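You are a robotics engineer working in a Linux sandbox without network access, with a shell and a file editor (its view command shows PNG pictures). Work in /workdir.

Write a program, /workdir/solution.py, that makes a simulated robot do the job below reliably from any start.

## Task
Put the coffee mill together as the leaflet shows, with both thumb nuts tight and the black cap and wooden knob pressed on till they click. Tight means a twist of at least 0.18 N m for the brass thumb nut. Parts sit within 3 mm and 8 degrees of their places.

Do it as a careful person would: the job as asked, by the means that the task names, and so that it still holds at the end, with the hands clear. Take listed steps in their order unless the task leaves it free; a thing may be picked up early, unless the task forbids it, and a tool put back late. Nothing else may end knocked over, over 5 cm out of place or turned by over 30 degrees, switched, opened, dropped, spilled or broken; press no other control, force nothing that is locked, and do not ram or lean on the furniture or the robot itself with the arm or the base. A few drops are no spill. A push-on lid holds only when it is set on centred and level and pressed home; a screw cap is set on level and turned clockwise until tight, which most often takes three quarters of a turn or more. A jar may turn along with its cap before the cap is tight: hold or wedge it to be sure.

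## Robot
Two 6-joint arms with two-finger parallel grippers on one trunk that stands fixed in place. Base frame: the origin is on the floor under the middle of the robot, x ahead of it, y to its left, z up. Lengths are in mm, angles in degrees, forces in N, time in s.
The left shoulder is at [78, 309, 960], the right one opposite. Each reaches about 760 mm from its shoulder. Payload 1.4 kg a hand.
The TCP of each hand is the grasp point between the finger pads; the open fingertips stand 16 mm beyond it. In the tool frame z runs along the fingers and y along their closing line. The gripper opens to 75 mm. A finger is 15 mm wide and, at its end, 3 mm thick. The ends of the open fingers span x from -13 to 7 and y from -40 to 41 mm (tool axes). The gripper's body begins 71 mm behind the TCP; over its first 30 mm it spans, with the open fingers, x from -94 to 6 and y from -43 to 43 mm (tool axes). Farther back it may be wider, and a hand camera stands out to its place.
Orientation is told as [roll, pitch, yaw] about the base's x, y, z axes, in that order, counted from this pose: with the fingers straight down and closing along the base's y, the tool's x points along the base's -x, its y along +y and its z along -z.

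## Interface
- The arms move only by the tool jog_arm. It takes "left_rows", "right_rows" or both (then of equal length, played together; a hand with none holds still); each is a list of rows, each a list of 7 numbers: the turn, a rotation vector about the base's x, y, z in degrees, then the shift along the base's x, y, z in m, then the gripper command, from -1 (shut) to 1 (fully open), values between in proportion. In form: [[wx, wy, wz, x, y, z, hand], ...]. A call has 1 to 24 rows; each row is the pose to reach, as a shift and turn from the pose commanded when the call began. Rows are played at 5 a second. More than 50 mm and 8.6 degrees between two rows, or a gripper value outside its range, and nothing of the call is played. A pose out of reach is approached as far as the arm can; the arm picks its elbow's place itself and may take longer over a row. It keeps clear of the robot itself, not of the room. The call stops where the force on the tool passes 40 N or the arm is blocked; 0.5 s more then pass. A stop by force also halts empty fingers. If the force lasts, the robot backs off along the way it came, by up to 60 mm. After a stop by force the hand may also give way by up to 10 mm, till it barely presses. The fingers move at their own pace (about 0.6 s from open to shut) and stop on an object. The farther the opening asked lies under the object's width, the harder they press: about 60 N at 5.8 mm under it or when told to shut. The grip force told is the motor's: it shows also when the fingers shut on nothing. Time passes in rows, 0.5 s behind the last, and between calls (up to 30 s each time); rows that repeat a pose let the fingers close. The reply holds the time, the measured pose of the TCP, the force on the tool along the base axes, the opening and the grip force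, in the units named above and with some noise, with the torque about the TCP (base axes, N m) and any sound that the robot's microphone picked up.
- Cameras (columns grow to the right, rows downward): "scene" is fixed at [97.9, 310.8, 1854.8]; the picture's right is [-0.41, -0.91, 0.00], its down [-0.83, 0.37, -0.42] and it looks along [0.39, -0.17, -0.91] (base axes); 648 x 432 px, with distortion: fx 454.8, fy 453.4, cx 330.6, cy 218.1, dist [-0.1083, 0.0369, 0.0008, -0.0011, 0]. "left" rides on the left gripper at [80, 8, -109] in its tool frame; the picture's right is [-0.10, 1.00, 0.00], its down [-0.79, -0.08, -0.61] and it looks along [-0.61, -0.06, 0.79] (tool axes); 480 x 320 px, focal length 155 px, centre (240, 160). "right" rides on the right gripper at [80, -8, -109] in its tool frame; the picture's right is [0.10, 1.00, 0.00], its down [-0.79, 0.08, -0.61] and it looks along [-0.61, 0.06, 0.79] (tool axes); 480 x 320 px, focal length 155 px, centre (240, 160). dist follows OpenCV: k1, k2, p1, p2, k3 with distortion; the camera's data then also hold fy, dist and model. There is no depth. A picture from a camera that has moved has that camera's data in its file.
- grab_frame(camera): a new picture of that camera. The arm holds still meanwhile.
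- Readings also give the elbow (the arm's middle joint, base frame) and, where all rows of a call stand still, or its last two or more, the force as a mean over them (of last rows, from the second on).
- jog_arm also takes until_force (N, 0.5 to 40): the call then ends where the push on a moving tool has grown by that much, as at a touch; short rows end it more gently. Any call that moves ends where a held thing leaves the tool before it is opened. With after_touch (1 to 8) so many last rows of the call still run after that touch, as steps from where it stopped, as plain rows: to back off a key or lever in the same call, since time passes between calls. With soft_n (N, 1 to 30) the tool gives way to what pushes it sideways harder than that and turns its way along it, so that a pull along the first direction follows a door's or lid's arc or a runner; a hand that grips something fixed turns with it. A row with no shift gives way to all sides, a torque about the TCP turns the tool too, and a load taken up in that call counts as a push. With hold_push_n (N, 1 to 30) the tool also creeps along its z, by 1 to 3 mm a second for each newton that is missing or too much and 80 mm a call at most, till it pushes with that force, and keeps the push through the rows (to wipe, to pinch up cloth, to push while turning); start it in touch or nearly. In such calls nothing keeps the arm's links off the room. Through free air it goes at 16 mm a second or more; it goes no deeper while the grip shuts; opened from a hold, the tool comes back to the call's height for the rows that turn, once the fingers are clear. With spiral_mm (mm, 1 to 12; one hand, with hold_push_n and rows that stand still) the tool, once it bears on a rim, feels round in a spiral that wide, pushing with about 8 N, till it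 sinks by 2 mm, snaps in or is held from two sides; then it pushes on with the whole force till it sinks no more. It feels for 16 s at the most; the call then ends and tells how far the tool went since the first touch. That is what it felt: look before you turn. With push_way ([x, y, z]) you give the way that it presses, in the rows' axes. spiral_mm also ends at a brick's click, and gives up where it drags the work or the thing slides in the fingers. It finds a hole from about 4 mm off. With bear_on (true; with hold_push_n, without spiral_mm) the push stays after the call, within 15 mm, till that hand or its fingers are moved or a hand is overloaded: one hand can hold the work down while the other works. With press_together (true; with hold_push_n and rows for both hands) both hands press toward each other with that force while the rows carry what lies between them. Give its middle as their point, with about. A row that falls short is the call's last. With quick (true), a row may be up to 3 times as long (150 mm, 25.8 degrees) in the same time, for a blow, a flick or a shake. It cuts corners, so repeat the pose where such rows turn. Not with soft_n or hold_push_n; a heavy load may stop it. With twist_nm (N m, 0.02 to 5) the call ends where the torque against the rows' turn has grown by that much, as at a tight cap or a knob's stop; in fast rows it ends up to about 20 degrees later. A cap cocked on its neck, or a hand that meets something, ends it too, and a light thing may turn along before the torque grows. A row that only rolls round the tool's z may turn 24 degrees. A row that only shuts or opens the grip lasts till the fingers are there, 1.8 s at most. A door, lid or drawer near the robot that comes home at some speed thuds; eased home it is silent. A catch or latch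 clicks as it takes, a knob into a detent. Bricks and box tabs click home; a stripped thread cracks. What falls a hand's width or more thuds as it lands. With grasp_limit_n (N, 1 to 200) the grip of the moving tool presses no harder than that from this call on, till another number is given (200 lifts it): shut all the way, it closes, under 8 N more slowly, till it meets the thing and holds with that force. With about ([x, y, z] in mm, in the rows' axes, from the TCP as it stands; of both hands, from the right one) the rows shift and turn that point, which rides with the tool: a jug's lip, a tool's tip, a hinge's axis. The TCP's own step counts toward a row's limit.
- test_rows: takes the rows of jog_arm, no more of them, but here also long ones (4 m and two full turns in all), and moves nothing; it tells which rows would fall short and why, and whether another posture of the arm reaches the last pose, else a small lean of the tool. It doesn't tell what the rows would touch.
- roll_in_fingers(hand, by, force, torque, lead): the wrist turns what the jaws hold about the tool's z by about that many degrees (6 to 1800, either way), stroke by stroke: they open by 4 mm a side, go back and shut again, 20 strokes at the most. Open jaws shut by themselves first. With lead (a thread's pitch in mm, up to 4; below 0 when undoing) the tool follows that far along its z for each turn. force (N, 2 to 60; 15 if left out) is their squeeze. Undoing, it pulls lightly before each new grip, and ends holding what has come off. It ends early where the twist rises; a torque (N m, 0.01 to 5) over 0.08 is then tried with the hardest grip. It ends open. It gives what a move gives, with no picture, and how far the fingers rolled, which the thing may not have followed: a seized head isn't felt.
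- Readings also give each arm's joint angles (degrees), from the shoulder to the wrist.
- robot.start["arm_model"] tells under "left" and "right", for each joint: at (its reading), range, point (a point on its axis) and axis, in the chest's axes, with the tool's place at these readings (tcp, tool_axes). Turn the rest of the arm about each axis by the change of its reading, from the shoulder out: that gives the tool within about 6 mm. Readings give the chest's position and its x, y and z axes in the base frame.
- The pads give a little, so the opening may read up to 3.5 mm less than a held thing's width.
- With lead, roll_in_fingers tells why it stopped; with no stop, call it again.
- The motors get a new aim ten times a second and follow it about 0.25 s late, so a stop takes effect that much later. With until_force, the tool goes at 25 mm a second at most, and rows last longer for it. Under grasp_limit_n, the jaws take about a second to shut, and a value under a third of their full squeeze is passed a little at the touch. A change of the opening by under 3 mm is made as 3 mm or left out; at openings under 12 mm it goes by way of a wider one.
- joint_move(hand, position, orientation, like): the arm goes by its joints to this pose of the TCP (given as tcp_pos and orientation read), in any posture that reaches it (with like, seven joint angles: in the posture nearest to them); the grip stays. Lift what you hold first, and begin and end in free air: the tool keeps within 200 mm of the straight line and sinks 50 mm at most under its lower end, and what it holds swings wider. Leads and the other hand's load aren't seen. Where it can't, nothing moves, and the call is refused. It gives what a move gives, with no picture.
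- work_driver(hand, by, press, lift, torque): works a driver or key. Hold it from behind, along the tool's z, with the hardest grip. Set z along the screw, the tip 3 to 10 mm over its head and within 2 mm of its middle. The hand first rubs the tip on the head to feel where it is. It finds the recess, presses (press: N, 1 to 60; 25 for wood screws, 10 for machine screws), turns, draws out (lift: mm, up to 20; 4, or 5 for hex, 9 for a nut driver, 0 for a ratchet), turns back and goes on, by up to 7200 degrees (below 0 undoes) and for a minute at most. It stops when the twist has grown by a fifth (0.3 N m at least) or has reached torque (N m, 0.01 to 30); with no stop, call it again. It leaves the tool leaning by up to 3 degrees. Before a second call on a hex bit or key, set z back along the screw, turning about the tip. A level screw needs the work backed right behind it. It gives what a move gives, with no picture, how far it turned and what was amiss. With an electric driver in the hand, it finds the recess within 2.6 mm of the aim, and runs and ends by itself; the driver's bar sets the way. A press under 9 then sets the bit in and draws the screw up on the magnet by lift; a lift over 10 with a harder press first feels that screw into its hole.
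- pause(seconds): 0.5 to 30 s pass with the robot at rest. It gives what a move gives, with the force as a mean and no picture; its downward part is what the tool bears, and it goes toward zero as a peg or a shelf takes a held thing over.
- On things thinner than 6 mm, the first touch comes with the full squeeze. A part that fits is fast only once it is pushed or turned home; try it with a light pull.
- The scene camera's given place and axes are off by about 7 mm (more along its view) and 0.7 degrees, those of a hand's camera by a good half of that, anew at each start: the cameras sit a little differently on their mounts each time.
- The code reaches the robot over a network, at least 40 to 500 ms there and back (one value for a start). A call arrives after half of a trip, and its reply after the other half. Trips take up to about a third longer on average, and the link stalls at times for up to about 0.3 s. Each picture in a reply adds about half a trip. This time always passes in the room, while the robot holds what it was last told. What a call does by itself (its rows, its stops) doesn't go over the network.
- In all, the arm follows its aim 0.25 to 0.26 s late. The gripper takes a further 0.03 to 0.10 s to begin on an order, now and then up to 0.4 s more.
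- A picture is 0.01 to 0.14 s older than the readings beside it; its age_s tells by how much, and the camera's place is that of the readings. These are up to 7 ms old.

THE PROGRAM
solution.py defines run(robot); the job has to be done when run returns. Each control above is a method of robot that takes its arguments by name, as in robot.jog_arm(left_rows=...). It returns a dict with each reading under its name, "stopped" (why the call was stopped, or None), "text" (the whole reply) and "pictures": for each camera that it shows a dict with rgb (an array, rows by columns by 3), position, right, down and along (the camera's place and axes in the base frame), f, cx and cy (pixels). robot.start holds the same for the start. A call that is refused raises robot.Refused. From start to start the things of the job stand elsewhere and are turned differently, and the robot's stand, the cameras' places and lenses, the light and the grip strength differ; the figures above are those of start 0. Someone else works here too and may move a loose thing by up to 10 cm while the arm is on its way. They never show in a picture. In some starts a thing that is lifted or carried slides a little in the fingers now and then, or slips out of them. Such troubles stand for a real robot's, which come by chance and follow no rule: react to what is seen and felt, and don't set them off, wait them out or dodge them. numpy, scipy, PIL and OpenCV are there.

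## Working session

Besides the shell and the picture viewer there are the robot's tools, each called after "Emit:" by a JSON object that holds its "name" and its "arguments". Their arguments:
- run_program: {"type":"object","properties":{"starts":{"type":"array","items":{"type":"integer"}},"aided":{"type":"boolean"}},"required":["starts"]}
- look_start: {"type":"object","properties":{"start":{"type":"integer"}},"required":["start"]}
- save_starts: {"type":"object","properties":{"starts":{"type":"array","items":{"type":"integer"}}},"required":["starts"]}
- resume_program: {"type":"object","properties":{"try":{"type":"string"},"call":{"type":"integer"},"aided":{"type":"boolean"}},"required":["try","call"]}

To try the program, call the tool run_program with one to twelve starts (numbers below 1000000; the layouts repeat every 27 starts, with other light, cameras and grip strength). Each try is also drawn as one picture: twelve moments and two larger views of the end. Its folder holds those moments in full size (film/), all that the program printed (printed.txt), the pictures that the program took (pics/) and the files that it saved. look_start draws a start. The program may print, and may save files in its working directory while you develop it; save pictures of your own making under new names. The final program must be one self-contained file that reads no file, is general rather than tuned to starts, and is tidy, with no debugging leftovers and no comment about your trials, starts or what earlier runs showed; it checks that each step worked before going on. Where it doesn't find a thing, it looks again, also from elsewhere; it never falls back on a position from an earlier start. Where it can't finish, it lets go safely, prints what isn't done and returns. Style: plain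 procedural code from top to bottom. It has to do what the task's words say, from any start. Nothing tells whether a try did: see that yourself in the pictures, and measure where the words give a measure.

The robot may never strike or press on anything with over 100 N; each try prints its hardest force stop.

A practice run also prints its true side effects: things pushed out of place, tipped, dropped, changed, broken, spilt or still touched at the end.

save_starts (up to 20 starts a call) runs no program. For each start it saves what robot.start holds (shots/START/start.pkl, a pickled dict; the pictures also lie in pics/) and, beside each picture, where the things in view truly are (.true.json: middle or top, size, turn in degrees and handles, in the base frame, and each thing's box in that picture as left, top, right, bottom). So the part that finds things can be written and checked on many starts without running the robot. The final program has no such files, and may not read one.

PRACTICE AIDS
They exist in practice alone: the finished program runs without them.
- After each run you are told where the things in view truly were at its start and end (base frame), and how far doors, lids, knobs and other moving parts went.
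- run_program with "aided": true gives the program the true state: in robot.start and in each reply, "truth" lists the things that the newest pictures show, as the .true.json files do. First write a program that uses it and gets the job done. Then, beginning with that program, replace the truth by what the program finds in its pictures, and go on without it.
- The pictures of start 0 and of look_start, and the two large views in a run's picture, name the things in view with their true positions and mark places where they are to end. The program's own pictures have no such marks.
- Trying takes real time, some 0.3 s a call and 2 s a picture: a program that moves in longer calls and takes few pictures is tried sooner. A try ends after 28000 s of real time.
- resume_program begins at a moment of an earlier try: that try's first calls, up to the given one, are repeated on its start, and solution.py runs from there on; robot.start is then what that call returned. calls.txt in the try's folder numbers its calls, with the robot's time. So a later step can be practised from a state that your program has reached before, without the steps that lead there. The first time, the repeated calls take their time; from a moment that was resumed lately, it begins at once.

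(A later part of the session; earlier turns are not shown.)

```bash
cd /workdir && cat src/d_vision.py src/e_survey.py
```

```text
# ---------------------------------------------------------------- pictures

# Corners of one finger in the tool frame: its outer edge, the far edge of its pad, and its root.
FINGER_OUTER = np.array([(7.5, 1.9, 14.4), (7.4, 7.2, -13.4), (8.2, 21.9, -50.4)])
FINGER_INNER = np.array([(-2, 0, 15.1), (-15.6, 0, 0.3), (-40.4, 0, -38.4)])
FINGER_ROOT = np.array([(7.5, 0, -65), (8.5, 26, -65), (-88, 0, -65), (-88, 16, -65)])
TONES = np.array([[0.3, 0.6, 0.1], [1.2, -1.2, 0], [0.4, 0.4, -0.8]], np.float32).T
EDGE_STEP = 0.08
SIZE_DOUBT = 0.7  # Rounded, mirroring edges make a part's size in a picture a poor guide to its distance.


def project(view, points):
    local = (points - view.T[:3, 3]) @ view.T[:3, :3]
    return view.f * local[..., :2] / np.maximum(local[..., 2:], 1e-3) + view.centre


def sample(image, pixels):
    flat = np.clip(pixels, -9, 9999).reshape(-1, 2).astype(np.float32)
    padded = np.vstack([flat, np.zeros((1000 - len(flat) % 1000, 2), np.float32)])
    values = cv2.remap(image, padded.reshape(-1, 1000, 2), None, cv2.INTER_LINEAR, borderMode=cv2.BORDER_REPLICATE)
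    return values.reshape(len(padded), -1)[:len(flat)].reshape(pixels.shape[:-1] + image.shape[2:])


def camera_mount(hand, cal):
    """The camera's pose in the tool frame; calibration turns it about the fingertips."""
    return pose(turn(cal[15:18])) @ world.arm[hand].mount


def mask_hands(view):
    """Mark the pixels that show either hand, and the picture's border."""
    mask = np.zeros(view.tone.shape[:2], np.uint8)
    for hand, arm in world.arm.items():
        own = hand == view.hand
        T = view.T @ inverse(camera_mount(hand, arm.cal)) if own else tool(hand)
        tip = np.vstack([FINGER_OUTER[:2], FINGER_INNER[:2], (7.5, 0, 15.5), (7.5, 0, -13.4)])
        shaft = np.vstack([FINGER_OUTER[1:], FINGER_INNER[1:], FINGER_ROOT[:2], tip[-1]])
        root = np.vstack([FINGER_OUTER[2], FINGER_INNER[2], FINGER_ROOT])
        hulls = [(h + [0, arm.width / 2, 0]) * [1, side, 1] for h in (tip, shaft, root) for side in (1, -1)]
        hulls += [grid((-94, 8), (-45, 45), (-63, -100)), grid((-74, -14), (-30, 30), (-100, -150))]
        for hull in hulls:
            corners = apply(T, hull)
            if ((corners - view.T[:3, 3]) @ view.T[:3, 2]).min() > 5:
                rim = cv2.convexHull(project(view, corners).round().astype(np.int32))
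                cv2.fillConvexPoly(mask, rim, 1)
                cv2.polylines(mask, [rim], True, 1, 4 if own else 7)
    mask[:2] = mask[-2:] = mask[:, :2] = mask[:, -2:] = 1
    view.mask = mask.astype(np.float32)


def place_camera(view):
    cal = world.arm[view.hand].cal
    view.T = view.expected = true_pose(view.hand, cal, view.q, view.slack) @ camera_mount(view.hand, cal)


def camera_pose(picture):
    R = np.c_[picture["right"], picture["down"], picture["along"]]
    return pose(Rotation.from_matrix(R).as_matrix(), picture["position"])


def look(hand):
    """A hand camera's picture as log brightness, redness and yellowness, with its gradients."""
    arm, picture = world.arm[hand], world.robot.grab_frame(camera=hand)["pictures"][hand]
    light = cv2.GaussianBlur(picture["rgb"].astype(np.float32), (0, 0), 0.5) + 25
    tone = np.log(light) @ TONES
    gx, gy = (cv2.Sobel(tone, cv2.CV_32F, dx, 1 - dx) / 5 for dx in (1, 0))
    view = Record(hand=hand, f=picture["f"], centre=np.array([picture["cx"], picture["cy"]]) - 0.5,
                  light=light, tone=tone, slopes=np.dstack([(gx * gx).sum(2), (gx * gy).sum(2), (gy * gy).sum(2)]),
                  q=joints(hand, camera_pose(picture) @ inverse(arm.told_mount)), slack=arm.slack.copy(),
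                  doubt=0.6, body=None)
    place_camera(view)
    mask_hands(view)
    return view


# ---------------------------------------------------------------- fitting outlines to pictures

def in_picture(view, edges):
    """Edge samples in base axes with their pixels, their normals there and their weights."""
    points = edges[:, :3]
    pixels = project(view, points)
    along = project(view, points + edges[:, 3:]) - pixels
    return Record(points=points, pixels=pixels, normals=unit(along)[:, ::-1] * [1, -1],
                  weights=np.minimum(np.linalg.norm(along, axis=1) / 3, 1))


def visible_edges(view, item, among=None, masked=True):
    """The item's edge samples that neither it, the other things nor the hands hide."""
    eye = view.T[:3, 3]
    edges = outline(item.shape, apply(inverse(item.T), eye))
    edges = np.c_[apply(item.T, edges[:, :3]), edges[:, 3:] @ item.T[:3, :3].T]
    edges = edges[(edges[:, :3] - eye) @ view.T[:3, 2] > 15]
    if masked:
        edges = edges[sample(view.mask, project(view, edges[:, :3])) == 0]
    others = [t for t in (world.things.values() if among is None else among) if t.name != item.name]
    for other in [item] + others:
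        edges = edges[~hidden_by(other, edges[:, :3], eye)]
    return in_picture(view, edges)


def match(view, pixels, normals, reach):
    """Offset along each normal to the likeliest edge within reach, and how clear that edge is."""
    s = np.arange(-reach - 1.5, reach + 1.6, 0.5)
    across, along = pixels[:, None] + s[:, None] * normals[:, None], (normals[:, ::-1] * [1, -1])[:, None]
    profile = sum(sample(view.light, across + k * along) for k in (-1, 0, 1))
    slope = np.linalg.norm((profile[:, 3:] - profile[:, :-3]) @ TONES, axis=2)
    contrast = ((np.log(profile[:, 4:-1] / profile[:, 1:-4]) @ TONES) ** 2).sum(2)
    before, peak, after = slope[:, :-2], slope[:, 1:-1], slope[:, 2:]
    offset = s[1:-4] + 0.75 + np.clip(0.25 * (before - after) / np.minimum(before - 2 * peak + after, -1e-6), -1, 1)
    clear = np.where((peak >= before) & (peak > after), contrast / (contrast + EDGE_STEP ** 2), 0)
    best = np.arange(len(pixels)), np.argmax(clear / (1 + (2 * offset / reach) ** 2), 1)
    return offset[best], clear[best]


def edge_terms(view, edges, points, pivot, reach):
    """Normal equations for a nudge of the points about pivot, and the weight of matched edges."""
    offset, clear = match(view, project(view, points), edges.normals, reach)
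    local = (points - view.T[:3, 3]) @ view.T[:3, :3]
    depth = -(edges.normals * local[:, :2]).sum(1) / local[:, 2]
    G = (np.c_[edges.normals, depth] * view.f / local[:, 2:]) @ view.T[:3, :3].T
    J = np.c_[np.radians(np.cross(points - pivot, G)), G]
    weights = edges.weights * clear / (1 + (4 * offset / reach) ** 2)
    weighted = J.T * weights / (reach / 3) ** 2
    return weighted @ J, weighted @ offset, weights.sum()


def firmness(turn_spread, shift_spread):
    return np.diag(np.r_[np.ones(3) / turn_spread, np.ones(3) / shift_spread] ** 2)


def lever(origin, T):
    """The matrix that turns a nudge of origin into the nudge of T that goes with it."""
    matrix = np.eye(6)
    matrix[3:, :3] = np.radians(np.cross(np.eye(3), T[:3, 3] - origin[:3, 3])).T
    return matrix


def fit(views, item, prior, reaches=(4, 3, 3, 2, 2, 2), expected=None, among=None):
    """Move the item till its edges lie on the pictures'; prior is its firmness at the expected pose.

    Sets item.score, the share of its edges that were found, and item.seen, their number.
    """
    expected = item.T if expected is None else expected
    doubts, offsets = np.zeros((len(views), 6, 6)), np.zeros((len(views), 6, 1))
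    if item.kind not in ("body", "table", "leaflet"):  # Each view may show a part a little off its place.
        for doubt, view in zip(doubts, views):
            ray = (item.T[:3, 3] - view.T[:3, 3]) * SIZE_DOUBT / np.ptp(item.shape.edges[:, 1])
            doubt[3:, 3:] = np.outer(ray, ray) + view.doubt ** 2 * np.eye(3)
    for k, reach in enumerate(reaches):
        if k % 3 == 0:
            start, seen = item.T, [visible_edges(view, item, among) for view in views]
        H, b, found = map(np.array, zip(*[
            edge_terms(view, edges, apply(item.T @ inverse(start), edges.points) + offset, item.T[:3, 3], reach)
            for view, edges, offset in zip(views, seen, offsets[:, 3:, 0])]))
        trust = inverse(np.eye(6) + H @ doubts)
        H, b = trust @ H, trust @ (b[..., None] + H @ offsets)
        step = np.linalg.solve(H.sum(0) + prior, b.sum(0)[:, 0] - prior @ difference(item.T, expected))
        item.T, offsets = nudged(item.T, step), doubts @ (b - H @ step[:, None])
    item.seen, item.firm = sum(edges.weights.sum() for edges in seen), H.sum(0)
    item.score = found.sum() / (item.seen + 3)
    return item.score


def edge_response(view, pixels, normals):
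    xx, xy, yy = np.moveaxis(sample(view.slopes, pixels), -1, 0)
    across = xx * normals[:, 0] ** 2 + 2 * xy * normals[:, 0] * normals[:, 1] + yy * normals[:, 1] ** 2
    return np.maximum(3 * across - 2 * (xx + yy), 0) / (xx + yy + EDGE_STEP ** 2)


def sweep(views, item, shifts):
    """How well the item's edges meet the pictures' for each of many shifts."""
    found, total = np.zeros(len(shifts)), np.full(len(shifts), 5.0)
    for view in views:
        edges = visible_edges(view, item, among=(), masked=False)
        few = slice(None, None, len(edges.points) // 150 + 1)
        pixels = project(view, edges.points[few] + shifts[:, None])
        weights = (1 - sample(view.mask, pixels)) * edges.weights[few] * few.step
        found += (edge_response(view, pixels, edges.normals[few]) * weights).sum(1)
        total += 0.75 * weights.sum(1) + 0.25 * edges.weights.sum()
    return found / total


def search(views, item, prior, span, step, tries=3):
    """Fit the item from the best few places within span (x, y, z) of where it is expected."""
    expected = item.T
    shifts = grid(*[step * np.arange(-int(s / step), int(s / step) + 1) for s in span])
    scores, results = sweep(views, item, shifts), []
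    for k in range(tries + 1):
        best = shifts[np.argmax(scores)] * (k < tries)
        scores[np.linalg.norm(shifts - best, axis=1) < 2.5 * step] = -1
        item.T = shift(best) @ expected
        fit(views, item, prior, expected=expected)
        results.append(dict(vars(item)))
    vars(item).update(max(results, key=lambda r: r["score"]))
    return item.score


def anchor(view):
    """Correct a view's camera pose by the edges of the mill as far as it stands."""
    seen = [vars(visible_edges(view, item)) for item in world.things.values() if item.state == "fitted"]
    edges = Record(**{key: np.concatenate([e[key] for e in seen]) for key in seen[0]})
    shifts = grid(*[np.arange(-6, 6.1)] * 2) @ view.T[:3, :2].T
    scores = edge_response(view, project(view, edges.points - shifts[:, None]), edges.normals) @ edges.weights
    view.T, prior = shift(shifts[np.argmax(scores - 0.2 * (shifts ** 2).sum(1))]) @ view.T, firmness(0.4, 2)
    for reach in (5, 4, 4, 3, 3, 2, 2, 2):
        H, b, found = edge_terms(view, edges, edges.points, view.T[:3, 3], reach)
        view.T = nudged(view.T, -np.linalg.solve(H + prior, b + prior @ difference(view.T, view.expected)))
    view.score, view.doubt = found / (edges.weights.sum() + 3), 0.15
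    return view


# ---------------------------------------------------------------- calibration

def calibrate_mount(hand, views, widths):
    """Find where the camera sits on the hand from the outline of the fingers."""
    arm, seen = world.arm[hand], []
    for view, width in zip(views, widths):
        lines = [(c + [0, width / 2, 0]) * [1, s, 1] for c in (FINGER_OUTER, FINGER_INNER) for s in (1, -1)]
        camera = Record(**{**vars(view), "T": arm.told_mount})
        seen.append((camera, in_picture(camera, np.vstack([line(a, b) for c in lines for a, b in zip(c, c[1:])]))))
    shifts = grid(*[np.arange(-12, 12.1, 1.5)] * 3)
    offset = shifts[np.argmax(sum(edge_response(v, project(v, e.points + shifts[:, None]), e.normals) @ e.weights
                                  for v, e in seen))]
    for reach in (3, 3, 2, 2, 2, 2):
        H, b, _ = map(sum, zip(*[edge_terms(v, e, e.points + offset, 0, reach) for v, e in seen]))
        offset = offset + np.linalg.solve(H[3:, 3:] + np.eye(3), b[3:])
    arm.mount = shift(-offset) @ arm.told_mount


def sight_body(view, guess, tries):
    """Find the body near a guess in a view whose camera pose is still unsure; sets view.body."""
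    middle = apply(guess, SHAPES["body"].middle)
    ray = middle - view.T[:3, 3]
    side = unit(np.cross(ray, UP))
    shifts = grid(*[np.arange(-8, 9)] * 2) @ [side, unit(np.cross(ray, side))] * np.linalg.norm(ray) / 120
    guesses = []
    for spread in np.linspace(0, 1.3, tries):
        change = pose(turn(chance.normal(0, [2, 2, 5]) * spread), middle + ray * chance.normal(0, 0.07) * spread)
        seen = thing("body", "body", change @ shift(-middle) @ guess)
        scores = sweep([view], seen, shifts)
        seen.T, seen.score = shift(shifts[np.argmax(scores)]) @ seen.T, scores.max()
        guesses.append(seen)
    seen = max(sorted(guesses, key=lambda g: -g.score)[:2 + tries // 10],
               key=lambda g: fit([view], g, firmness(5, 40), (4, 4, 3, 3, 3, 2, 2, 2, 2)))
    view.body = seen if seen.score > 0.38 and seen.seen > 150 else None


def calibrate_arms(views):
    """Fit both arms' error models and the body's place to the views in which the body was found."""
    n, terms = len(CAL_MEAN), {}
    for view in views:
        if view.body and view.body.score > 0.75 * np.median(
                [v.body.score for v in views if v.body and v.hand == view.hand]):
            swung = lever(view.body.T, view.T)
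            spread = swung @ inverse(view.body.firm + 1e-3 * np.eye(6)) @ swung.T + inverse(firmness(0.12, 0.5))
            terms.setdefault(view.hand, []).append(
                (view.q, view.slack, inverse(view.body.T) @ view.T, np.linalg.cholesky(inverse(spread))))
    terms = {hand: [np.array(column) for column in zip(*rows)] for hand, rows in terms.items()}

    def unpack(x):
        cals = {hand: CAL_MEAN + CAL_SPREAD * x[k * n:(k + 1) * n] for k, hand in enumerate(HANDS)}
        return cals, pose(about(2, x[-1]), [10 * x[-3], 10 * x[-2], TABLE])

    def residuals(x):
        (cals, T), misses = unpack(x), [x[:2 * n]]
        for hand, (q, slack, cameras, scale) in terms.items():
            miss = difference(T @ cameras, true_pose(hand, cals[hand], q, slack) @ camera_mount(hand, cals[hand]))
            misses.append(np.einsum("ni,nij->nj", miss, scale).ravel())
        return np.concatenate(misses)

    start = np.r_[np.zeros(2 * n), np.median([v.body.T[:2, 3] for v in views if v.body], 0) / 10, 0]
    cals, T = unpack(least_squares(residuals, start, loss="soft_l1", f_scale=2, max_nfev=25, ftol=1e-4).x)
    world.things["body"] = thing("body", "body", T, "fitted")
    for hand in HANDS:
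        world.arm[hand].cal = cals[hand]
    for view in views:
        before = view.T
        place_camera(view)
        if view.body:
            view.body.T = view.T @ inverse(before) @ view.body.T


def start_up(robot):
    world.robot, world.things, world.arm, world.heard = robot, {}, {}, ""
    world.room = {"chest": block(np.eye(4), -200, 175, -470, 470, 780, 900)}
    for hand in HANDS:
        T = read_pose(robot.start, hand)
        mount = inverse(T) @ camera_pose(robot.start["pictures"][hand])
        world.arm[hand] = Record(q=joints(hand, T), slack=np.zeros(6), cal=CAL_MEAN, drag=DRAG_MEAN,
                                 drag_doubt=np.diag(DRAG_SPREAD ** 2), pulse=np.zeros((2, 6)), told_mount=mount,
                                 mount=mount, opening=75.0, load=None)
    take_readings(robot.start)
    for hand in HANDS:
        hold_still(hand)


# ---------------------------------------------------------------- survey

def first_views(hand):
    """Look out from close to the trunk; learn the camera's mount and the table's colour, and find the body."""
    arm, side, views, widths = world.arm[hand], 1 if hand == "left" else -1, [], []
    for azimuth, radius, tilt, arm.opening in ((20, 250, 18, 75), (-8, 250, 24, 30), (-30, 270, 32, 60)):
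        place = SHOULDER[hand] + about(2, azimuth * side) @ [radius, 0, 35]
        travel(hand, pose(pointing(0.7 * azimuth * side, tilt), place))
        views.append(look(hand))
        widths.append(arm.width)
    park(hand)
    calibrate_mount(hand, views, widths)
    for view, arm.width in zip(views, widths):
        place_camera(view)
        mask_hands(view)
    pixels = project(views[1], grid(np.arange(330, 560, 12), np.arange(-300, 400, 12), [TABLE]))
    arm.table_tone = np.median(sample(views[1].tone, pixels[sample(views[1].mask, pixels) == 0]), 0)
    inside = grid(np.linspace(-45, 45, 5), np.linspace(-90, 90, 11), np.linspace(5, 72, 4))
    places = grid(np.arange(300, 850, 8), np.arange(-250, 400, 8), [TABLE])
    for view in views:
        d = view.tone - arm.table_tone
        m = (d[..., 1] > 0.06) & (d[..., 1] < 0.33) & (d[..., 0] < 0.03) & (d[..., 2] < d[..., 1] - 0.08)
        cover = sample(np.where(view.mask > 0, np.float32(0.3), m), project(view, places[:, None] + inside)).mean(1)
        if cover.max() > 0.6:
            sight_body(view, shift(places[np.argmax(cover)]), 50)
    return views


def find_furniture(views):
    body = world.things["body"]
    world.table = thing("table", "table", body.T)
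    search(views, world.table, firmness(np.array([0.01, 0.01, 1]), np.array([30, 30, 0.01])), (40, 60, 0), 4)
    world.drawer_lane = block(body.T, -165, -50, -42, 42, 0, 60)
    world.room["wall"] = block(world.table.T, 145, 300, -900, 900, 0, 700)
    leaflets = [thing("leaflet", "leaflet", body.T @ pose(about(2, yaw) @ about(1, 15), [0, 360, 0]), "fixed")
                for yaw in range(-12, 13, 4)]
    prior = firmness(np.array([0.3, 0.3, 3]), np.array([200, 200, 1]))
    world.things["leaflet"] = max(leaflets, key=lambda item: search(views, item, prior, (130, 180, 0), 5, 1))


def behind_leaflet(points):
    local = apply(inverse(world.things["leaflet"].T), points)
    return (local[:, 0] > 0) & (np.abs(local[:, 1]) < 210)


def high_poses(hand, n=900):
    """Random poses that keep well clear of everything."""
    azimuth, radius, height, tilt, side, roll = chance.uniform(
        (-65, 150, -45, -20, -25, -100), (65, 620, 50, 55, 25, 100), (n, 6)).T
    T = pose(pointing(azimuth, tilt) @ about(0, side) @ about(2, roll),
             SHOULDER[hand] + about(2, azimuth)[:, :, 0] * radius[:, None] + np.outer(height, UP))
    T = T[joint_room(hand, T) > 6]
    return T[clearance(hand, T, world.arm[hand].opening) > 35]


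def sharpness(view, cameras, points):
    """How well each of the camera poses would show each point, from 0 to 1."""
    local = apply(inverse(cameras), points)
    free = sample(view.mask, project(Record(**{**vars(view), "T": np.eye(4)}), local)) == 0
    for k, camera in enumerate(cameras):
        free[k] &= ~hidden_by(world.things["body"], points, camera[:3, 3])
    return free * np.minimum(1, (220 / np.linalg.norm(local, axis=2)) ** 2)


def more_views(views, count, focus, calibrating=False):
    """Add views of what has been seen least, chiefly around focus; for calibrating, of the body from new postures."""
    body = world.things["body"]
    cells = apply(world.table.T, grid(np.arange(-235, 130, 25), np.arange(-575, 590, 25), [10]))
    cells = cells[~behind_leaflet(cells) & (distance_to(body, cells) > 15)]
    weights = np.where(distance_to(focus, cells) < 90, 3 if focus is body else 30, 1)
    corners = apply(body.T, grid((-60, 60), (-100, 0, 100), [BODY_TOP + 2]))
    world.room["unknown"] = block(world.table.T, -260, 145, -900, 900, 0, 140)
    for hand in HANDS:
        T, sample_view = high_poses(hand), look(hand)
        cameras = T @ camera_mount(hand, world.arm[hand].cal)
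        shown = sharpness(sample_view, cameras, cells)
        body_shown = np.sqrt(sharpness(sample_view, cameras, corners)).mean(1)
        for _ in range(count):
            cover = sum(sharpness(v, v.T[None], cells)[0] for v in views)
            gain = (np.exp(-cover) - np.exp(-cover - shown)) @ weights
            if calibrating:
                postures = [sample_view.q] + [v.q for v in views if v.hand == hand]
                gain += 3 * body_shown ** 2 * np.linalg.norm(joints(hand, T)[:, None] - postures, axis=2).min(1) ** 0.5
            travel(hand, *T[np.argsort(-gain)])
            views.append(look(hand))
            if calibrating:
                sight_body(views[-1], body.T, 12)
                calibrate_arms(views)
        park(hand)
    del world.room["unknown"]
```

```bash
cd /workdir && cat src/f_find.py src/g_plan.py
```

```text
# ---------------------------------------------------------------- finding the parts

RED, BRASS, BEECH, GREY, PLAIN, UNSEEN = range(6)
COLOURS = {"lid": RED, "hopper": GREY, "drawer": BEECH, "crank": GREY, "dial": BRASS, "ring": GREY,
           "knob": BEECH, "spindle": GREY, "cap": GREY, "left nut": BRASS, "right nut": BRASS, "bush": BRASS}
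LAYERS, CELL = (3, 9, 15, 24, 34), 4.0


def colour_labels(view):
    """The colour of each pixel; grey counts only in front of the table, as wall and leaflet are grey too."""
    _, red, yellow = np.moveaxis(view.tone - world.arm[view.hand].table_tone, -1, 0)
    red = red - 0.6 * yellow
    grey = (yellow < -0.045) & (np.abs(red) < 0.06)
    over_table = np.zeros(grey.shape, np.uint8)
    for value, item in ((1, world.table), (0, world.things["leaflet"])):
        points = apply(item.T, item.shape.edges[:, :3])
        points = points[(points - view.T[:3, 3]) @ view.T[:3, 2] > 10]
        if len(points):
            cv2.fillConvexPoly(over_table, cv2.convexHull(project(view, points).astype(np.int32)), value)
    unseen = (view.mask > 0) | grey & (cv2.erode(over_table, np.ones((9, 9))) == 0)
    return np.select([unseen, grey, red > 0.3, (yellow > 0.14) & (red < 0.03), (red > 0.028) & (red < 0.15)],
                     [UNSEEN, GREY, RED, BRASS, BEECH], PLAIN)


def colour_shares(views, points):
    """For each point and colour, the share of the views that show that colour there."""
    votes = np.zeros((len(points), UNSEEN + 1))
    for view in views:
        eye, labels = view.T[:3, 3], view.labels
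        column, row = np.clip(project(view, points).round(), 0, np.array(labels.shape[::-1]) - 1).astype(int).T
        seen = np.flatnonzero(labels[row, column] != UNSEEN)
        seen = seen[~hidden_by(world.things["body"], points[seen], eye)]
        votes[seen, labels[row[seen], column[seen]]] += (250 / np.linalg.norm(points[seen] - eye, axis=1)) ** 3
    return votes / (votes.sum(1, keepdims=True) + 0.05)


def resting_poses(kind):
    """The ways in which a part can stand or lie on the table."""
    if kind == "knob":
        return pose(about(2, np.arange(0, 180, 15))) @ pose(about(1, 90), [-19.5, 0, 13.9])
    return pose(about(2, np.arange(0, {"drawer": 360, "crank": 360, "hopper": 180}.get(kind, 1), 7.5)))


def best_views(views, item, count):
    return sorted(views, key=lambda view: -visible_edges(view, item).weights.sum())[:count]


def on_table(turn_spread, shift_spread):
    return firmness(np.array([0.01, 0.01, turn_spread]), np.array([shift_spread, shift_spread, 0.3]))


def colour_cover(item, shares):
    """For each cell of the table, how well a colour fills the item there and stays out of its surroundings."""
    reach = int((item.shape.radius + np.linalg.norm(item.shape.middle[:2])) / CELL) + 3
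    around = grid(LAYERS, *[CELL * np.arange(-reach, reach + 1)] * 2)[:, [1, 2, 0]]
    gap = distance_to(item, around).reshape(len(LAYERS), 2 * reach + 1, -1)
    shell = (gap.min(0) > 4) & (gap.min(0) < 12) & (gap < 12)
    pattern = np.float32((gap < 0) / (gap < 0).sum() - shell / shell.sum())
    return sum(cv2.filter2D(s, -1, p, borderType=cv2.BORDER_CONSTANT) for s, p in zip(shares, pattern)).ravel()


def edge_cover(views, item, places):
    """For each cell of the table, how well the item's outline there meets the pictures' edges."""
    cover, tiles = np.zeros(len(places)), (places // 100 + 0.5) * [100, 100, 0]
    for tile in np.unique(tiles, axis=0):
        there, inside = thing(item.name, item.kind, world.table.T @ shift(tile)), (tiles == tile).all(1)
        cover[inside] = sweep(best_views(views, there, 4), there, (places[inside] - tile) @ world.table.T[:3, :3].T)
    return cover


def gap_around(part):
    """Distance from a part to the nearest other thing."""
    points = apply(part.T, part.shape.edges[::4, :3])
    return min(distance_to(item, points).min() for item in world.things.values() if item.name != part.name)


def likeliest(views, name, shares, places):
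    """The part where its colour and its outline agree best with the views."""
    kind, options = name.split()[-1], []
    poses = resting_poses(kind)
    covers = np.array([colour_cover(thing(name, kind, T), shares) for T in poses])
    if kind == "spindle":  # It mirrors its surroundings, so its colour tells little.
        covers = covers / 4 + 1.5 * edge_cover(views, thing(name, kind, poses[0]), places)
    span = 4 + 0.15 * SHAPES[kind].radius
    shifts = grid(*[np.arange(-span, span, 2.5)] * 2, [0])
    while len(options) < 4 and covers.max() > max([0.15] + [2 * p.evidence - 1 for p in options]):
        near = np.linalg.norm(places - places[covers.max(0).argmax()], axis=1) < 35
        guesses = []
        for T, cover in zip(poses, covers[:, near]):
            if cover.max() > 0.8 * covers.max():
                part = thing(name, kind, world.table.T @ shift(places[near][cover.argmax()]) @ T)
                chosen = guesses[0].views if guesses else best_views(views, part, 4)
                scores = sweep(chosen, part, shifts)
                part.T = shift(shifts[scores.argmax()]) @ part.T
                guesses.append(Record(part=part, views=chosen, cover=cover.max(), score=scores.max()))
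        guesses = sorted(guesses, key=lambda g: -g.score)[:4]
        for g in guesses:
            fit(g.views, g.part, on_table(8, 8))
            g.part.evidence = (g.cover / 2 + g.part.score) * (g.part.seen > 25 and gap_around(g.part) > -3)
        options.append(max((g.part for g in guesses), key=lambda p: p.evidence))
        covers[:, near] = 0
    return max(options, key=lambda p: p.evidence, default=None)


def hole_evidence(views, knob):
    """Positive where the views show a dark spot at the end of the knob that is taken to be its hole."""
    evidence = 0.0
    for view in views:
        eye = apply(inverse(knob.T), view.T[:3, 3])
        seen = Record(**vars(knob))
        if unit(eye)[2] < -0.2 and fit([view], seen, firmness(1, 2)) > 0.15:
            hole, face = (apply(seen.T, circle(radius, [0, 0, 0])[:, :3]) for radius in (1.5, 8))
            if not sample(view.mask, project(view, face)).any() and not any(
                    hidden_by(t, face, view.T[:3, 3]).any() for t in world.things.values() if t.kind != "knob"):
                dark, bright = (np.median(sample(view.tone, project(view, p))[:, 0]) for p in (hole, face))
                evidence += (bright - dark - 0.11) * (1000 * eye[2] / (eye @ eye)) ** 2
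    return evidence


def choose_knob_end(views, knob):
    turned = Record(**{**vars(knob), "T": knob.T @ pose(about(1, 180), 2 * knob.shape.middle)})
    if hole_evidence(views, turned) > hole_evidence(views, knob):
        knob.T = turned.T


def find_parts(views):
    """Add to the known things those of the missing parts that the views show."""
    xs, ys = np.arange(-250, 150, CELL), np.arange(-600, 600, CELL)
    places = grid(xs, ys, [0])
    floor = apply(world.table.T, places)
    for view in views:
        view.labels = colour_labels(view)
    shares = np.float32([colour_shares(views, floor + z * UP) for z in LAYERS])
    shares[:, behind_leaflet(floor)] = 0
    known = list(world.things.values())
    for name in [name for name in COLOURS if name not in world.things]:
        while known:
            shares[:, distance_to(known.pop(), floor[:, None] + np.outer(LAYERS, UP)).min(1) < 6] = 0
        part = likeliest(views, name, shares[..., COLOURS[name]].reshape(-1, len(xs), len(ys)), places)
        if part and part.evidence > 0.53 and part.score > 0.25:
            if name == "knob":
                choose_knob_end(views, part)
            world.things[name] = part
            known.append(part)


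def look_for_parts(views, focus):
    """Look from more and more places till all parts are found."""
    for _ in range(4):
        if views:
            find_parts(views)
        missing = [name for name in COLOURS if name not in world.things]
        if not missing:
            return
        more_views(views, 3, focus)
    raise Trouble("not found: " + ", ".join(missing))


def survey():
    for hand in HANDS:
        park(hand)
    views = first_views("left") + first_views("right")
    calibrate_arms(views)
    find_furniture(views)
    more_views(views, 8, world.things["body"], calibrating=True)
    look_for_parts(views, world.table)


# ---------------------------------------------------------------- choosing grasps

AZIMUTHS, TILTS = np.arange(0, 360, 10), (-30, -15, 0, 10, 20, 28, 35, 42, 48, 55, 65)
OFF_SPOKES = AZIMUTHS[np.abs(wrap(AZIMUTHS, 180)) <= 60]

# For each kind: the width gripped, the pads' place (ahead, to the side, up) and the azimuths of the fingers.
GRIPS = {
    "drawer": [(54.8, (-26, 0, 30), [0]), (54.8, (10, 0, 30), [180]),
               (10.4, (0, 41.4, 42), [90]), (10.4, (0, -41.4, 42), [270])],
    "ring": [(49.8, (0, 0, 18), AZIMUTHS)],
    "spindle": [(11.4, (0, 0, 62), AZIMUTHS), (8.6, (0, 0, 102), AZIMUTHS)],
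    "hopper": [(3.2, (0, side, 46), OFF_SPOKES) for side in (38.3, -38.3)],
    "nut": [(29.4, (0, 0, 16), AZIMUTHS)],
    "bush": [(26.4, (0, 0, 19), AZIMUTHS)],
    "lid": [(29.6, (0, 0, 23), AZIMUTHS)],
    "dial": [(23.8, (0, 0, 21), AZIMUTHS)],
    "crank": [(23.0, (0, 0, 18.5), AZIMUTHS[3::6])],
    "cap": [(25.6, (0, 0, 15.5), AZIMUTHS)],
    "knob": [(27.8, (0, 0, 22), AZIMUTHS)],
}
WEIGHTS = {"drawer": 0.7, "ring": 1.1, "spindle": 1.05, "hopper": 2.3, "nut": 0.6, "bush": 0.25, "lid": 0.6,
           "dial": 1.4, "crank": 1.2, "cap": 0.15, "knob": 0.2}
SYMMETRY = {"drawer": 360, "crank": 360, "hopper": 180}


def grasps(kind):
    """Tool poses in the part's frame; grasps of one family are alike but for the part's symmetry."""
    rows = np.array([(width, *pad, azimuth, tilt) for width, pad, azimuths in GRIPS[kind] for azimuth in azimuths
                     for tilt in (range(-120, 121, 10) if kind == "knob" else TILTS)])
    width, pad, azimuth, tilt = rows[:, 0], rows[:, 1:4], rows[:, 4], rows[:, 5]
    family = np.unique(np.c_[pad, azimuth % SYMMETRY.get(kind, 10), tilt], axis=0, return_inverse=True)[1].ravel()
    return Record(T=pose(about(2, azimuth)) @ pose(pointing(0, tilt), pad) @ shift(-PAD), width=width, family=family)


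def opening_for(width):
    return min(width + 16, 75)


def ease(hand, paths, opening, ignore=()):
    """How well the arm can pass along each of the paths (n, k, 4, 4): up to 1, and below 0 where it cannot."""
    merit = np.minimum(1, (joint_room(hand, paths).min(1) - 2) / 14)
    for T in np.moveaxis(paths, 1, 0):
        able = merit > 0
        if able.any():
            gap = clearance(hand, T[able], opening, ignore=ignore, other_arm=False)
            merit[able] = np.minimum(merit[able], (gap - 6) / 8)
    return merit * (1 - np.abs(joints(hand, paths[:, 0])[:, 3:] - [40, 0, 0]).sum(1) / 700)


def grasp_ease(part, options, stations):
    """Ease of each grasp for each hand, with the part at each of the stations (poses) in turn."""
    merit, paths = np.full((2, len(options.T)), -1.0), stations @ options.T[:, None]
    level = np.abs(paths[:, 0, 2, 1]) < 0.1
    for (k, hand), width in product(enumerate(HANDS), set(options.width)):
        chosen = level & (options.width == width)
        if part.kind in ("spindle", "crank"):
            centres, radii = balls(hand, options.T, width)
            away = np.linalg.norm(centres - options.T[:, None, :3, 3], axis=2) > 55
            chosen &= ~(away & (distance_to(thing("", part.kind, np.eye(4)), centres) < radii + 1))[:, :-5].any(1)
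        merit[k, chosen] = ease(hand, paths[chosen], opening_for(width), [part.name])
    return merit


def lifting(T):
    return raised(T, np.array([0, 25, 55]))


def free_spots(part, count):
    """Poses on the table, well away from everything, at which a part can be put down."""
    poses = pose(about(2, AZIMUTHS)) @ resting_poses(part.kind)[0]
    places = chance.uniform([-225, -520, 0], [60, 520, 0], (1500, 3))
    spots = world.table.T @ shift(places) @ poses[chance.integers(len(poses), size=len(places))]
    points = apply(spots, part.shape.edges[::8, :3])
    others = [t for t in world.things.values() if t is not part] + list(world.room.values()) + [world.drawer_lane]
    gap = np.min([distance_to(item, points).min(1) for item in others], 0)
    gap = np.minimum(gap, 2 * (apply(inverse(world.table.T), points)[..., 0].min(1) + 245))
    return spots[np.argsort(-np.minimum(gap, 30), kind="stable")[:count]]


def plan(part, stations):
    """The first move of the easiest way to bring a part to the stations, by way of the table if need be.

    Gives the hand, the grasp's width, the tool's pose in the part's frame, the part's next pose
    and whether that is the first station. Without stations any free spot will do.
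    """
    options = grasps(part.kind)
    members = options.family == np.arange(options.family.max() + 1)[:, None]

    def node(poses):
        merit = np.where(members, grasp_ease(part, options, poses)[:, None], -1)
        return Record(T=poses[0], merit=merit.max(2).ravel(), grasp=merit.argmax(2).ravel(), worth=1.0)

    def best_next(here, nodes):
        worth = np.array([np.minimum(np.minimum(here.merit, n.merit) + (here.merit + n.merit) / 1e3, 9) for n in nodes])
        worth = np.where(worth > 0, worth * [[n.worth] for n in nodes], 0)
        k, choice = np.unravel_index(worth.argmax(), worth.shape)
        return worth.max(), nodes[k], choice

    start, goals = node(lifting(part.T)), [] if stations is None else [node(stations)]
    spots = []
    if not goals or best_next(start, goals)[0] < min(start.merit.max(), goals[0].merit.max(), 0.6) / 2:
        spots = [node(lifting(T)) for T in free_spots(part, 40)]
        for spot in spots:
            spot.worth = 0.3 * best_next(spot, goals)[0] if goals else 300 / (300 + np.linalg.norm(spot.T - part.T))
        for spot in spots:
            spot.worth = max(spot.worth, 0.3 * best_next(spot, spots)[0])
    worth, end, choice = best_next(start, goals + spots)
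    if worth <= 0:
        raise Trouble(f"the {part.name} cannot be reached")
    grasp = options.T[start.grasp[choice]]
    return Record(hand=HANDS[choice // len(members)], width=options.width[start.grasp[choice]], grasp=grasp,
                  goal=end.T @ options.T[end.grasp[choice]] @ inverse(grasp), direct=any(end is g for g in goals), worth=worth, a=start.merit.max(), b=goals and goals[0].merit.max())
```

```bash
cd /workdir && cat src/h_handle.py
```

```text
# ---------------------------------------------------------------- taking and watching

def recheck(views, part, span):
    """Correct a part's place by pictures from close by; the last must show it."""
    seen = Record(**vars(part))
    if part.state == "loose":
        seen.T = raised(part.T, TABLE - apply(part.T, part.shape.edges[:, :3])[:, 2].min())
    views = views[:-1] + [Record(**{**vars(views[-1]), "doubt": 0.1})]
    search(views[-1:], seen, on_table(5, span), (span, span, 0), 1.5)
    fit(views, seen, firmness(np.array([0.1, 0.1, 5]), np.array([2, 2, 1])))
    T, score = seen.T, fit(views[-1:], seen, firmness(0.1, 0.3))
    print("   recheck %.2f %d" % (seen.score, seen.seen), difference(T, part.T)[2:])  #D
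    LOG[views[-1].i]["items"] = [copy.copy(seen)]  #D
    if score < 0.25:
        part.state = "lost"
        raise Trouble(f"the {part.name} is no longer where it was")
    part.T, part.score = T, score


def find_in_hand(views, hand):
    """Fit the held part, which may have slipped, to the views; the holder's comes first."""
    arm = world.arm[hand]
    part, T = arm.load[0], views[0].T @ inverse(camera_mount(hand, arm.cal))
    if arm.width < 1:
        raise Trouble(f"the {part.name} slipped out of the fingers")
    views[0].doubt = 0.1
    axes = np.kron(np.eye(2), T[:3, :3])
    prior = axes @ firmness(np.array([1, 3, 1]), np.array([1.5, 0.5, 1.5])) @ axes.T
    best = thing(part.name, part.kind, T @ arm.load[1])
    first = fit(views, best, prior)
    if first < max(0.35, part.score - 0.07):
        guesses = []
        for pitch, spin in product(range(-35, 36, 5), (-4, 0, 4) if part.kind in SYMMETRY else [0]):
            held = pose(about(1, pitch), PAD) @ shift(-PAD) @ arm.load[1] @ pose(about(2, spin))
            guess = thing(part.name, part.kind, T @ held)
            shifts = grid(np.arange(-9, 10, 1.5), [0], np.arange(-9, 10, 1.5)) @ T[:3, :3].T
            scores = sweep(views, guess, shifts)
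            guess.T, guess.score = shift(shifts[scores.argmax()]) @ guess.T, scores.max()
            guesses.append(guess)
        for guess in sorted(guesses, key=lambda g: -g.score)[:3]:
            if fit(views, guess, prior) > best.score + 0.02:
                best = guess
    print("   in hand %.2f %.2f %d" % (first, best.score, best.seen), difference(inverse(T) @ best.T, arm.load[1]), "arm", difference(T, tool(hand))[3:], np.array([getattr(v,"score",0) for v in views]))  #D
    for v in views: LOG[v.i]["items"], LOG[v.i]["T"] = [copy.copy(best)], v.T  #D
    if best.score < 0.22:
        raise Trouble(f"the {part.name} is not seen in the fingers")
    part.T, part.score, arm.load = best.T, best.score, (part, inverse(T) @ best.T)
    return part.T


def pick(part, move):
    """Grip a part and, if it lies on the table, lift it."""
    hand, arm, views, loose = move.hand, world.arm[move.hand], [], part.state == "loose"
    park(OTHER[hand])
    arm.opening = opening_for(move.width)
    travel(hand, *raised(part.T @ move.grasp, np.array([90, 70, 55])))
    for height, span in ((35, 12), (3, 9)):
        views.append(look(hand))
        recheck(views, part, span)
        glide(hand, raised(part.T @ move.grasp, height), 8)
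    recheck(views + [look(hand)], part, 5)
    settle(hand, part.T @ move.grasp)
    print("   settled", difference(tool(hand), part.T @ move.grasp))  #D
    held = inverse(tool(hand)) @ part.T
    set_fingers(hand, 0)
    print("   width", arm.width, world.reply[hand + "_gripper_force"])  #D
    if abs(arm.width + 1 - move.width) > 3.5 or arm.width < 1:
        raise Trouble(f"the fingers missed the {part.name}")
    held[1, 3] = inverse(move.grasp)[1, 3]
    part.state, part.entered, arm.load = "held", not loose, (part, held)
    arm.drag, arm.drag_doubt[-1, -1] = np.r_[arm.drag[:-1], WEIGHTS[part.kind]], DRAG_SPREAD[-1] ** 2
    if loose:
        glide(hand, raised(tool(hand), 40), 10)
        find_in_hand([look(hand)], hand)


def let_go(hand):
    """Open the fingers and draw back the clearest way."""
    arm = world.arm[hand]
    if arm.load:
        arm.load[0].state, arm.load = "placed" if arm.load[0].entered else "loose", None
    set_fingers(hand, opening_for(arm.width))
    draw_back(hand)


def draw_back(hand):
    T, arm = tool(hand), world.arm[hand]
    ways = unit(grid((-1, -0.4, 0, 0.4, 1), (0.1, 0.5, 1)) @ [unit(np.cross(T[:3, 1], UP)), UP])
    paths = shift(ways[:, None] * np.array([12, 25, 40])[:, None]) @ T
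    merit = np.minimum(clearance(hand, paths, arm.width), 25).sum(1) + 5 * np.minimum(joint_room(hand, paths).min(1), 0)
    glide(hand, paths[merit.argmax(), -1], 8)


def put_down(hand, spot):
    arm = world.arm[hand]
    part = arm.load[0]
    travel(hand, raised(spot, 25) @ inverse(arm.load[1]))
    find_in_hand([look(hand)], hand)
    glide(hand, raised(spot, 12) @ inverse(arm.load[1]))
    glide(hand, raised(spot, -2) @ inverse(arm.load[1]), 3)
    print("   down", difference(part.T, spot))  #D
    part.T = pose(spot[:3, :3], [*part.T[:2, 3], spot[2, 3]])
    let_go(hand)


def put_aside(hand):
    """Put the held part down on the free spot that the arm reaches best."""
    arm = world.arm[hand]
    spots = free_spots(arm.load[0], 400)
    merit = ease(hand, lifting(spots[:, None]) @ inverse(arm.load[1]), opening_for(arm.width))
    put_down(hand, spots[merit.argmax()])


def fetch(part, stations):
    """Get a part into a hand that can bring it to the stations."""
    for _ in range(4):
        move = plan(part, stations)
        print(" plan", part.name, move.hand, move.direct, "%.2f %.2f" % (move.worth, move.a), move.b, joints(move.hand, part.T @ move.grasp), joints(move.hand, move.goal @ move.grasp))  #D
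        pick(part, move)
        if move.direct:
            return move.hand, move.goal
        put_down(move.hand, move.goal)
    raise Trouble(f"the {part.name} cannot be gripped the right way round")


def watch(holder, point, descent):
    """Bring the other hand's camera to where it sees the mill, and the point across the holder's line of sight."""
    hand, n = OTHER[holder], 6000
    set_fingers(hand, 75)
    view, mount = look(hand), camera_mount(hand, world.arm[hand].cal)
    azimuth, elevation, distance, skew, tilt, roll = chance.uniform(
        (-180, 8, 120, -45, 0, -40), (180, 45, 300, 45, 75, 40), (n, 6)).T
    rays = (about(2, azimuth) @ about(1, elevation))[:, :, 0]
    T = pose(pointing(azimuth + skew, tilt) @ about(2, roll), point - distance[:, None] * rays) @ shift(-mount[:3, 3])
    corners = apply(world.things["body"].T, grid((-49, 49), (-94, 94), (8, BODY_TOP)))
    local = apply(inverse(T @ mount), np.vstack([point + grid(*[(-22, 22)] * 3), corners]))
    free = sample(view.mask, project(Record(**{**vars(view), "T": np.eye(4)}), local)) == 0
    own_ray = unit(point - apply(tool(holder), world.arm[holder].mount[:3, 3]))
    across = np.abs(np.sin(np.radians(azimuth - heading(own_ray))))
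    merit = (0.2 + across) * (0.3 + free[:, 8:].mean(1)) / np.sqrt(distance * np.abs(local[:, :8, 2].mean(1)))
    merit *= free[:, :8].all(1) * (joint_room(hand, T) > 5)
    for k in np.argsort(-merit)[:np.count_nonzero(merit)]:
        if clearance(hand, raised(T[k], np.linspace(-30, descent, 5)), 75).min() > 15:
            path = route(hand, T[k])
            if path is not None:
                print("   watch", np.r_[azimuth[k], heading(own_ray), elevation[k], distance[k], skew[k], tilt[k]])  #D
                return follow(hand, path, rest=3)


def follow_guide(views, guide):
    """Refit the spindle or the crank, which lean and swing in their seats."""
    seen = Record(**vars(guide))
    prior = firmness(np.array([1, 1, 3]), np.array([0.4, 0.4, 0.4]))
    if fit(views, seen, prior) < guide.score - 0.1 and guide.kind == "crank":
        turned = [Record(**{**vars(guide), "T": guide.T @ pose(about(2, yaw))}) for yaw in range(-30, 31, 3)]
        seen = max([seen] + turned, key=lambda item: fit(views, item, prior))
    print("   in hand guide %.2f %d" % (seen.score, seen.seen), difference(seen.T, guide.home))  #D
    if seen.score > 0.3:
        guide.T, guide.score = seen.T, seen.score


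def measure(hand, watched=True):
    """Find where the held part is over the mill, as if the pin that it goes onto were at home."""
    views = [anchor(look(h)) for h in (hand, OTHER[hand])[:1 + watched]]
    T = find_in_hand(views, hand)
    guide = world.things.get(STEPS[world.arm[hand].load[0].name].guide)
    if guide:
        follow_guide(views, guide)
        return pose(T[:3, :3], apply(guide.home @ inverse(guide.T), T[:3, 3]))
    return T


def carry_to(hand, T, goal, step=6.0):
    """Move the held part, which was just seen at T, to goal."""
    arm = world.arm[hand]
    if clearance(hand, goal @ inverse(arm.load[1]), arm.width, other_arm=False) < -3:
        raise Trouble(f"the {arm.load[0].name} has slid too far in the fingers")
    glide(hand, goal @ inverse(T) @ tool(hand), step)
    learn_drag(hand)


def nearest(hand, goal, T):
    """The goal; for a round part, turned about its upright axis to be nearest to T."""
    return nudged(goal, difference(T, goal) * [0, 0, world.arm[hand].load[0].kind not in SYMMETRY, 0, 0, 0])


def lower(hand, T, goal):
    """Bring the held part, which was just seen at T, over goal and then down to it, by stages and by sight."""
    for _ in range(12):
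        goal = nearest(hand, goal, T)
        miss = difference(T, goal)
        print("   lower", world.robot.n, miss, "%.2f" % world.arm[hand].drag[-1])  #D
        if miss[5] < 5:
            break
        carry_to(hand, T, raised(goal, max(miss[5] - (25 if np.abs(miss[:5]).max() < 2.5 else 5), 0)), 3)
        T = measure(hand)
    return T


def aim(hand, T, mouth, tolerance):
    """Hover where a dip of the shoulder alone, which strays least, takes the held part to the mouth of its place."""
    arm = world.arm[hand]
    allowed = np.array([3, 3, 0.3 if arm.load[0].kind == "hopper" else 6, tolerance, tolerance, 4.5])
    for _ in range(7):
        point = arm.load[1][:3, 3]
        rise = jacobian(hand, arm.q, point)[:, 1]
        rise = rise / rise[5]
        gauge = np.eye(6)
        gauge[:5, 5] = -rise[:5]
        gauge /= allowed[:, None]
        goal = nudged(nearest(hand, mouth, T), 6.5 * rise)
        miss = difference(goal, T)
        print("   aim", world.robot.n, miss, "%.1f" % np.abs(gauge @ miss).max())  #D
        if np.abs(gauge @ miss).max() < 1:
            break
        if np.any(np.abs(miss) > [3.5, 3.5, 7, 4, 4, 6]) or miss[5] > 4.5:
            carry_to(hand, T, raised(goal, 1.5), 4)
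        else:
            settle(hand, goal @ inverse(T) @ tool(hand), point, 1.4 * gauge)
        T = measure(hand)
    return T


def dip(hand, depth):
    """Let the tool down, or up, by the shoulder alone."""
    q = world.arm[hand].q
    step = np.eye(6)[1] * -depth / jacobian(hand, q, PAD)[5, 1]
    play(hand, command_for(hand, q, np.sign(step)) + np.outer(np.minimum(np.arange(10) / 7, 1), step))


def sink(hand, goal, most=5.0):
    """Let the tool down to goal; while it is held up it presses harder, up to most (N), and feels round."""
    arm, force = world.arm[hand], 0
    while force <= most and (short := tool(hand)[2, 3] - goal[2, 3]) > 1:
        q = motor_angles(hand, raised(goal, max(short - 4, 0)))
        command = command_for(hand, q, np.clip((q - arm.q) / 0.25, -1, 1))
        pushes = force * (about(2, np.arange(8) * 90.0) @ [0.7, 0, -1])
        play(hand, [command + strain(hand, q, push, arm.load[1][:3, 3]) for push in [*pushes, -force * UP]])
        print("   sink", world.robot.n, force, difference(tool(hand) @ arm.load[1], goal @ arm.load[1]))  #D
        force = force + 1 if tool(hand)[2, 3] - goal[2, 3] > short - 1.5 else 0


def bear_down(hand, point):
    """Press a point of the tool down harder and harder, going along as things give, till something snaps."""
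    arm, start, world.heard = world.arm[hand], tool(hand), ""
    for force in range(5, 33, 3):
        try:
            play(hand, [at_rest(hand) + strain(hand, arm.q, -force * UP, point)] * 5)
        except Trouble:
            break
        print("   bear", force, difference(tool(hand) @ shift(point), start @ shift(point)), world.reply[hand + "_wrist_force"])  #D
        if world.heard or np.linalg.norm(difference(tool(hand), start)[3:]) > 45:
            break
    snapped = "snap" in world.heard or "click" in world.heard
    for share in (0.6, 0.4, 0):
        play(hand, np.linspace(arm.command, share * arm.command + (1 - share) * at_rest(hand), 4))
    print("  borne", force, world.heard)  #D
    return snapped


TIP = np.array([4.0, 0.0, 15.0])


TOE = np.array([-1.0, 0.0, 15.0])


def fingertip_path(points, ignore=(), tip=TIP, tilts=range(0, 66, 8), rolls=range(-90, 91, 30)):
    """The hand and the tool poses that lead the shut fingers' tips through the points most easily."""
    R = np.array([pointing(azimuth, tilt) @ about(2, roll)
                  for azimuth, tilt, roll in product(range(-90, 91, 10), tilts, rolls)])
    paths = pose(R[:, None], points) @ shift(-tip)
    merit = np.array([ease(hand, paths, 0, ignore) for hand in HANDS])
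    k, best = np.unravel_index(merit.argmax(), merit.shape)
    print("   tip", merit.max(), joints(HANDS[k], paths[best, 0]))  #D
    if merit.max() <= 0:
        raise Trouble("the fingertips cannot get there")
    return HANDS[k], paths[best]
```

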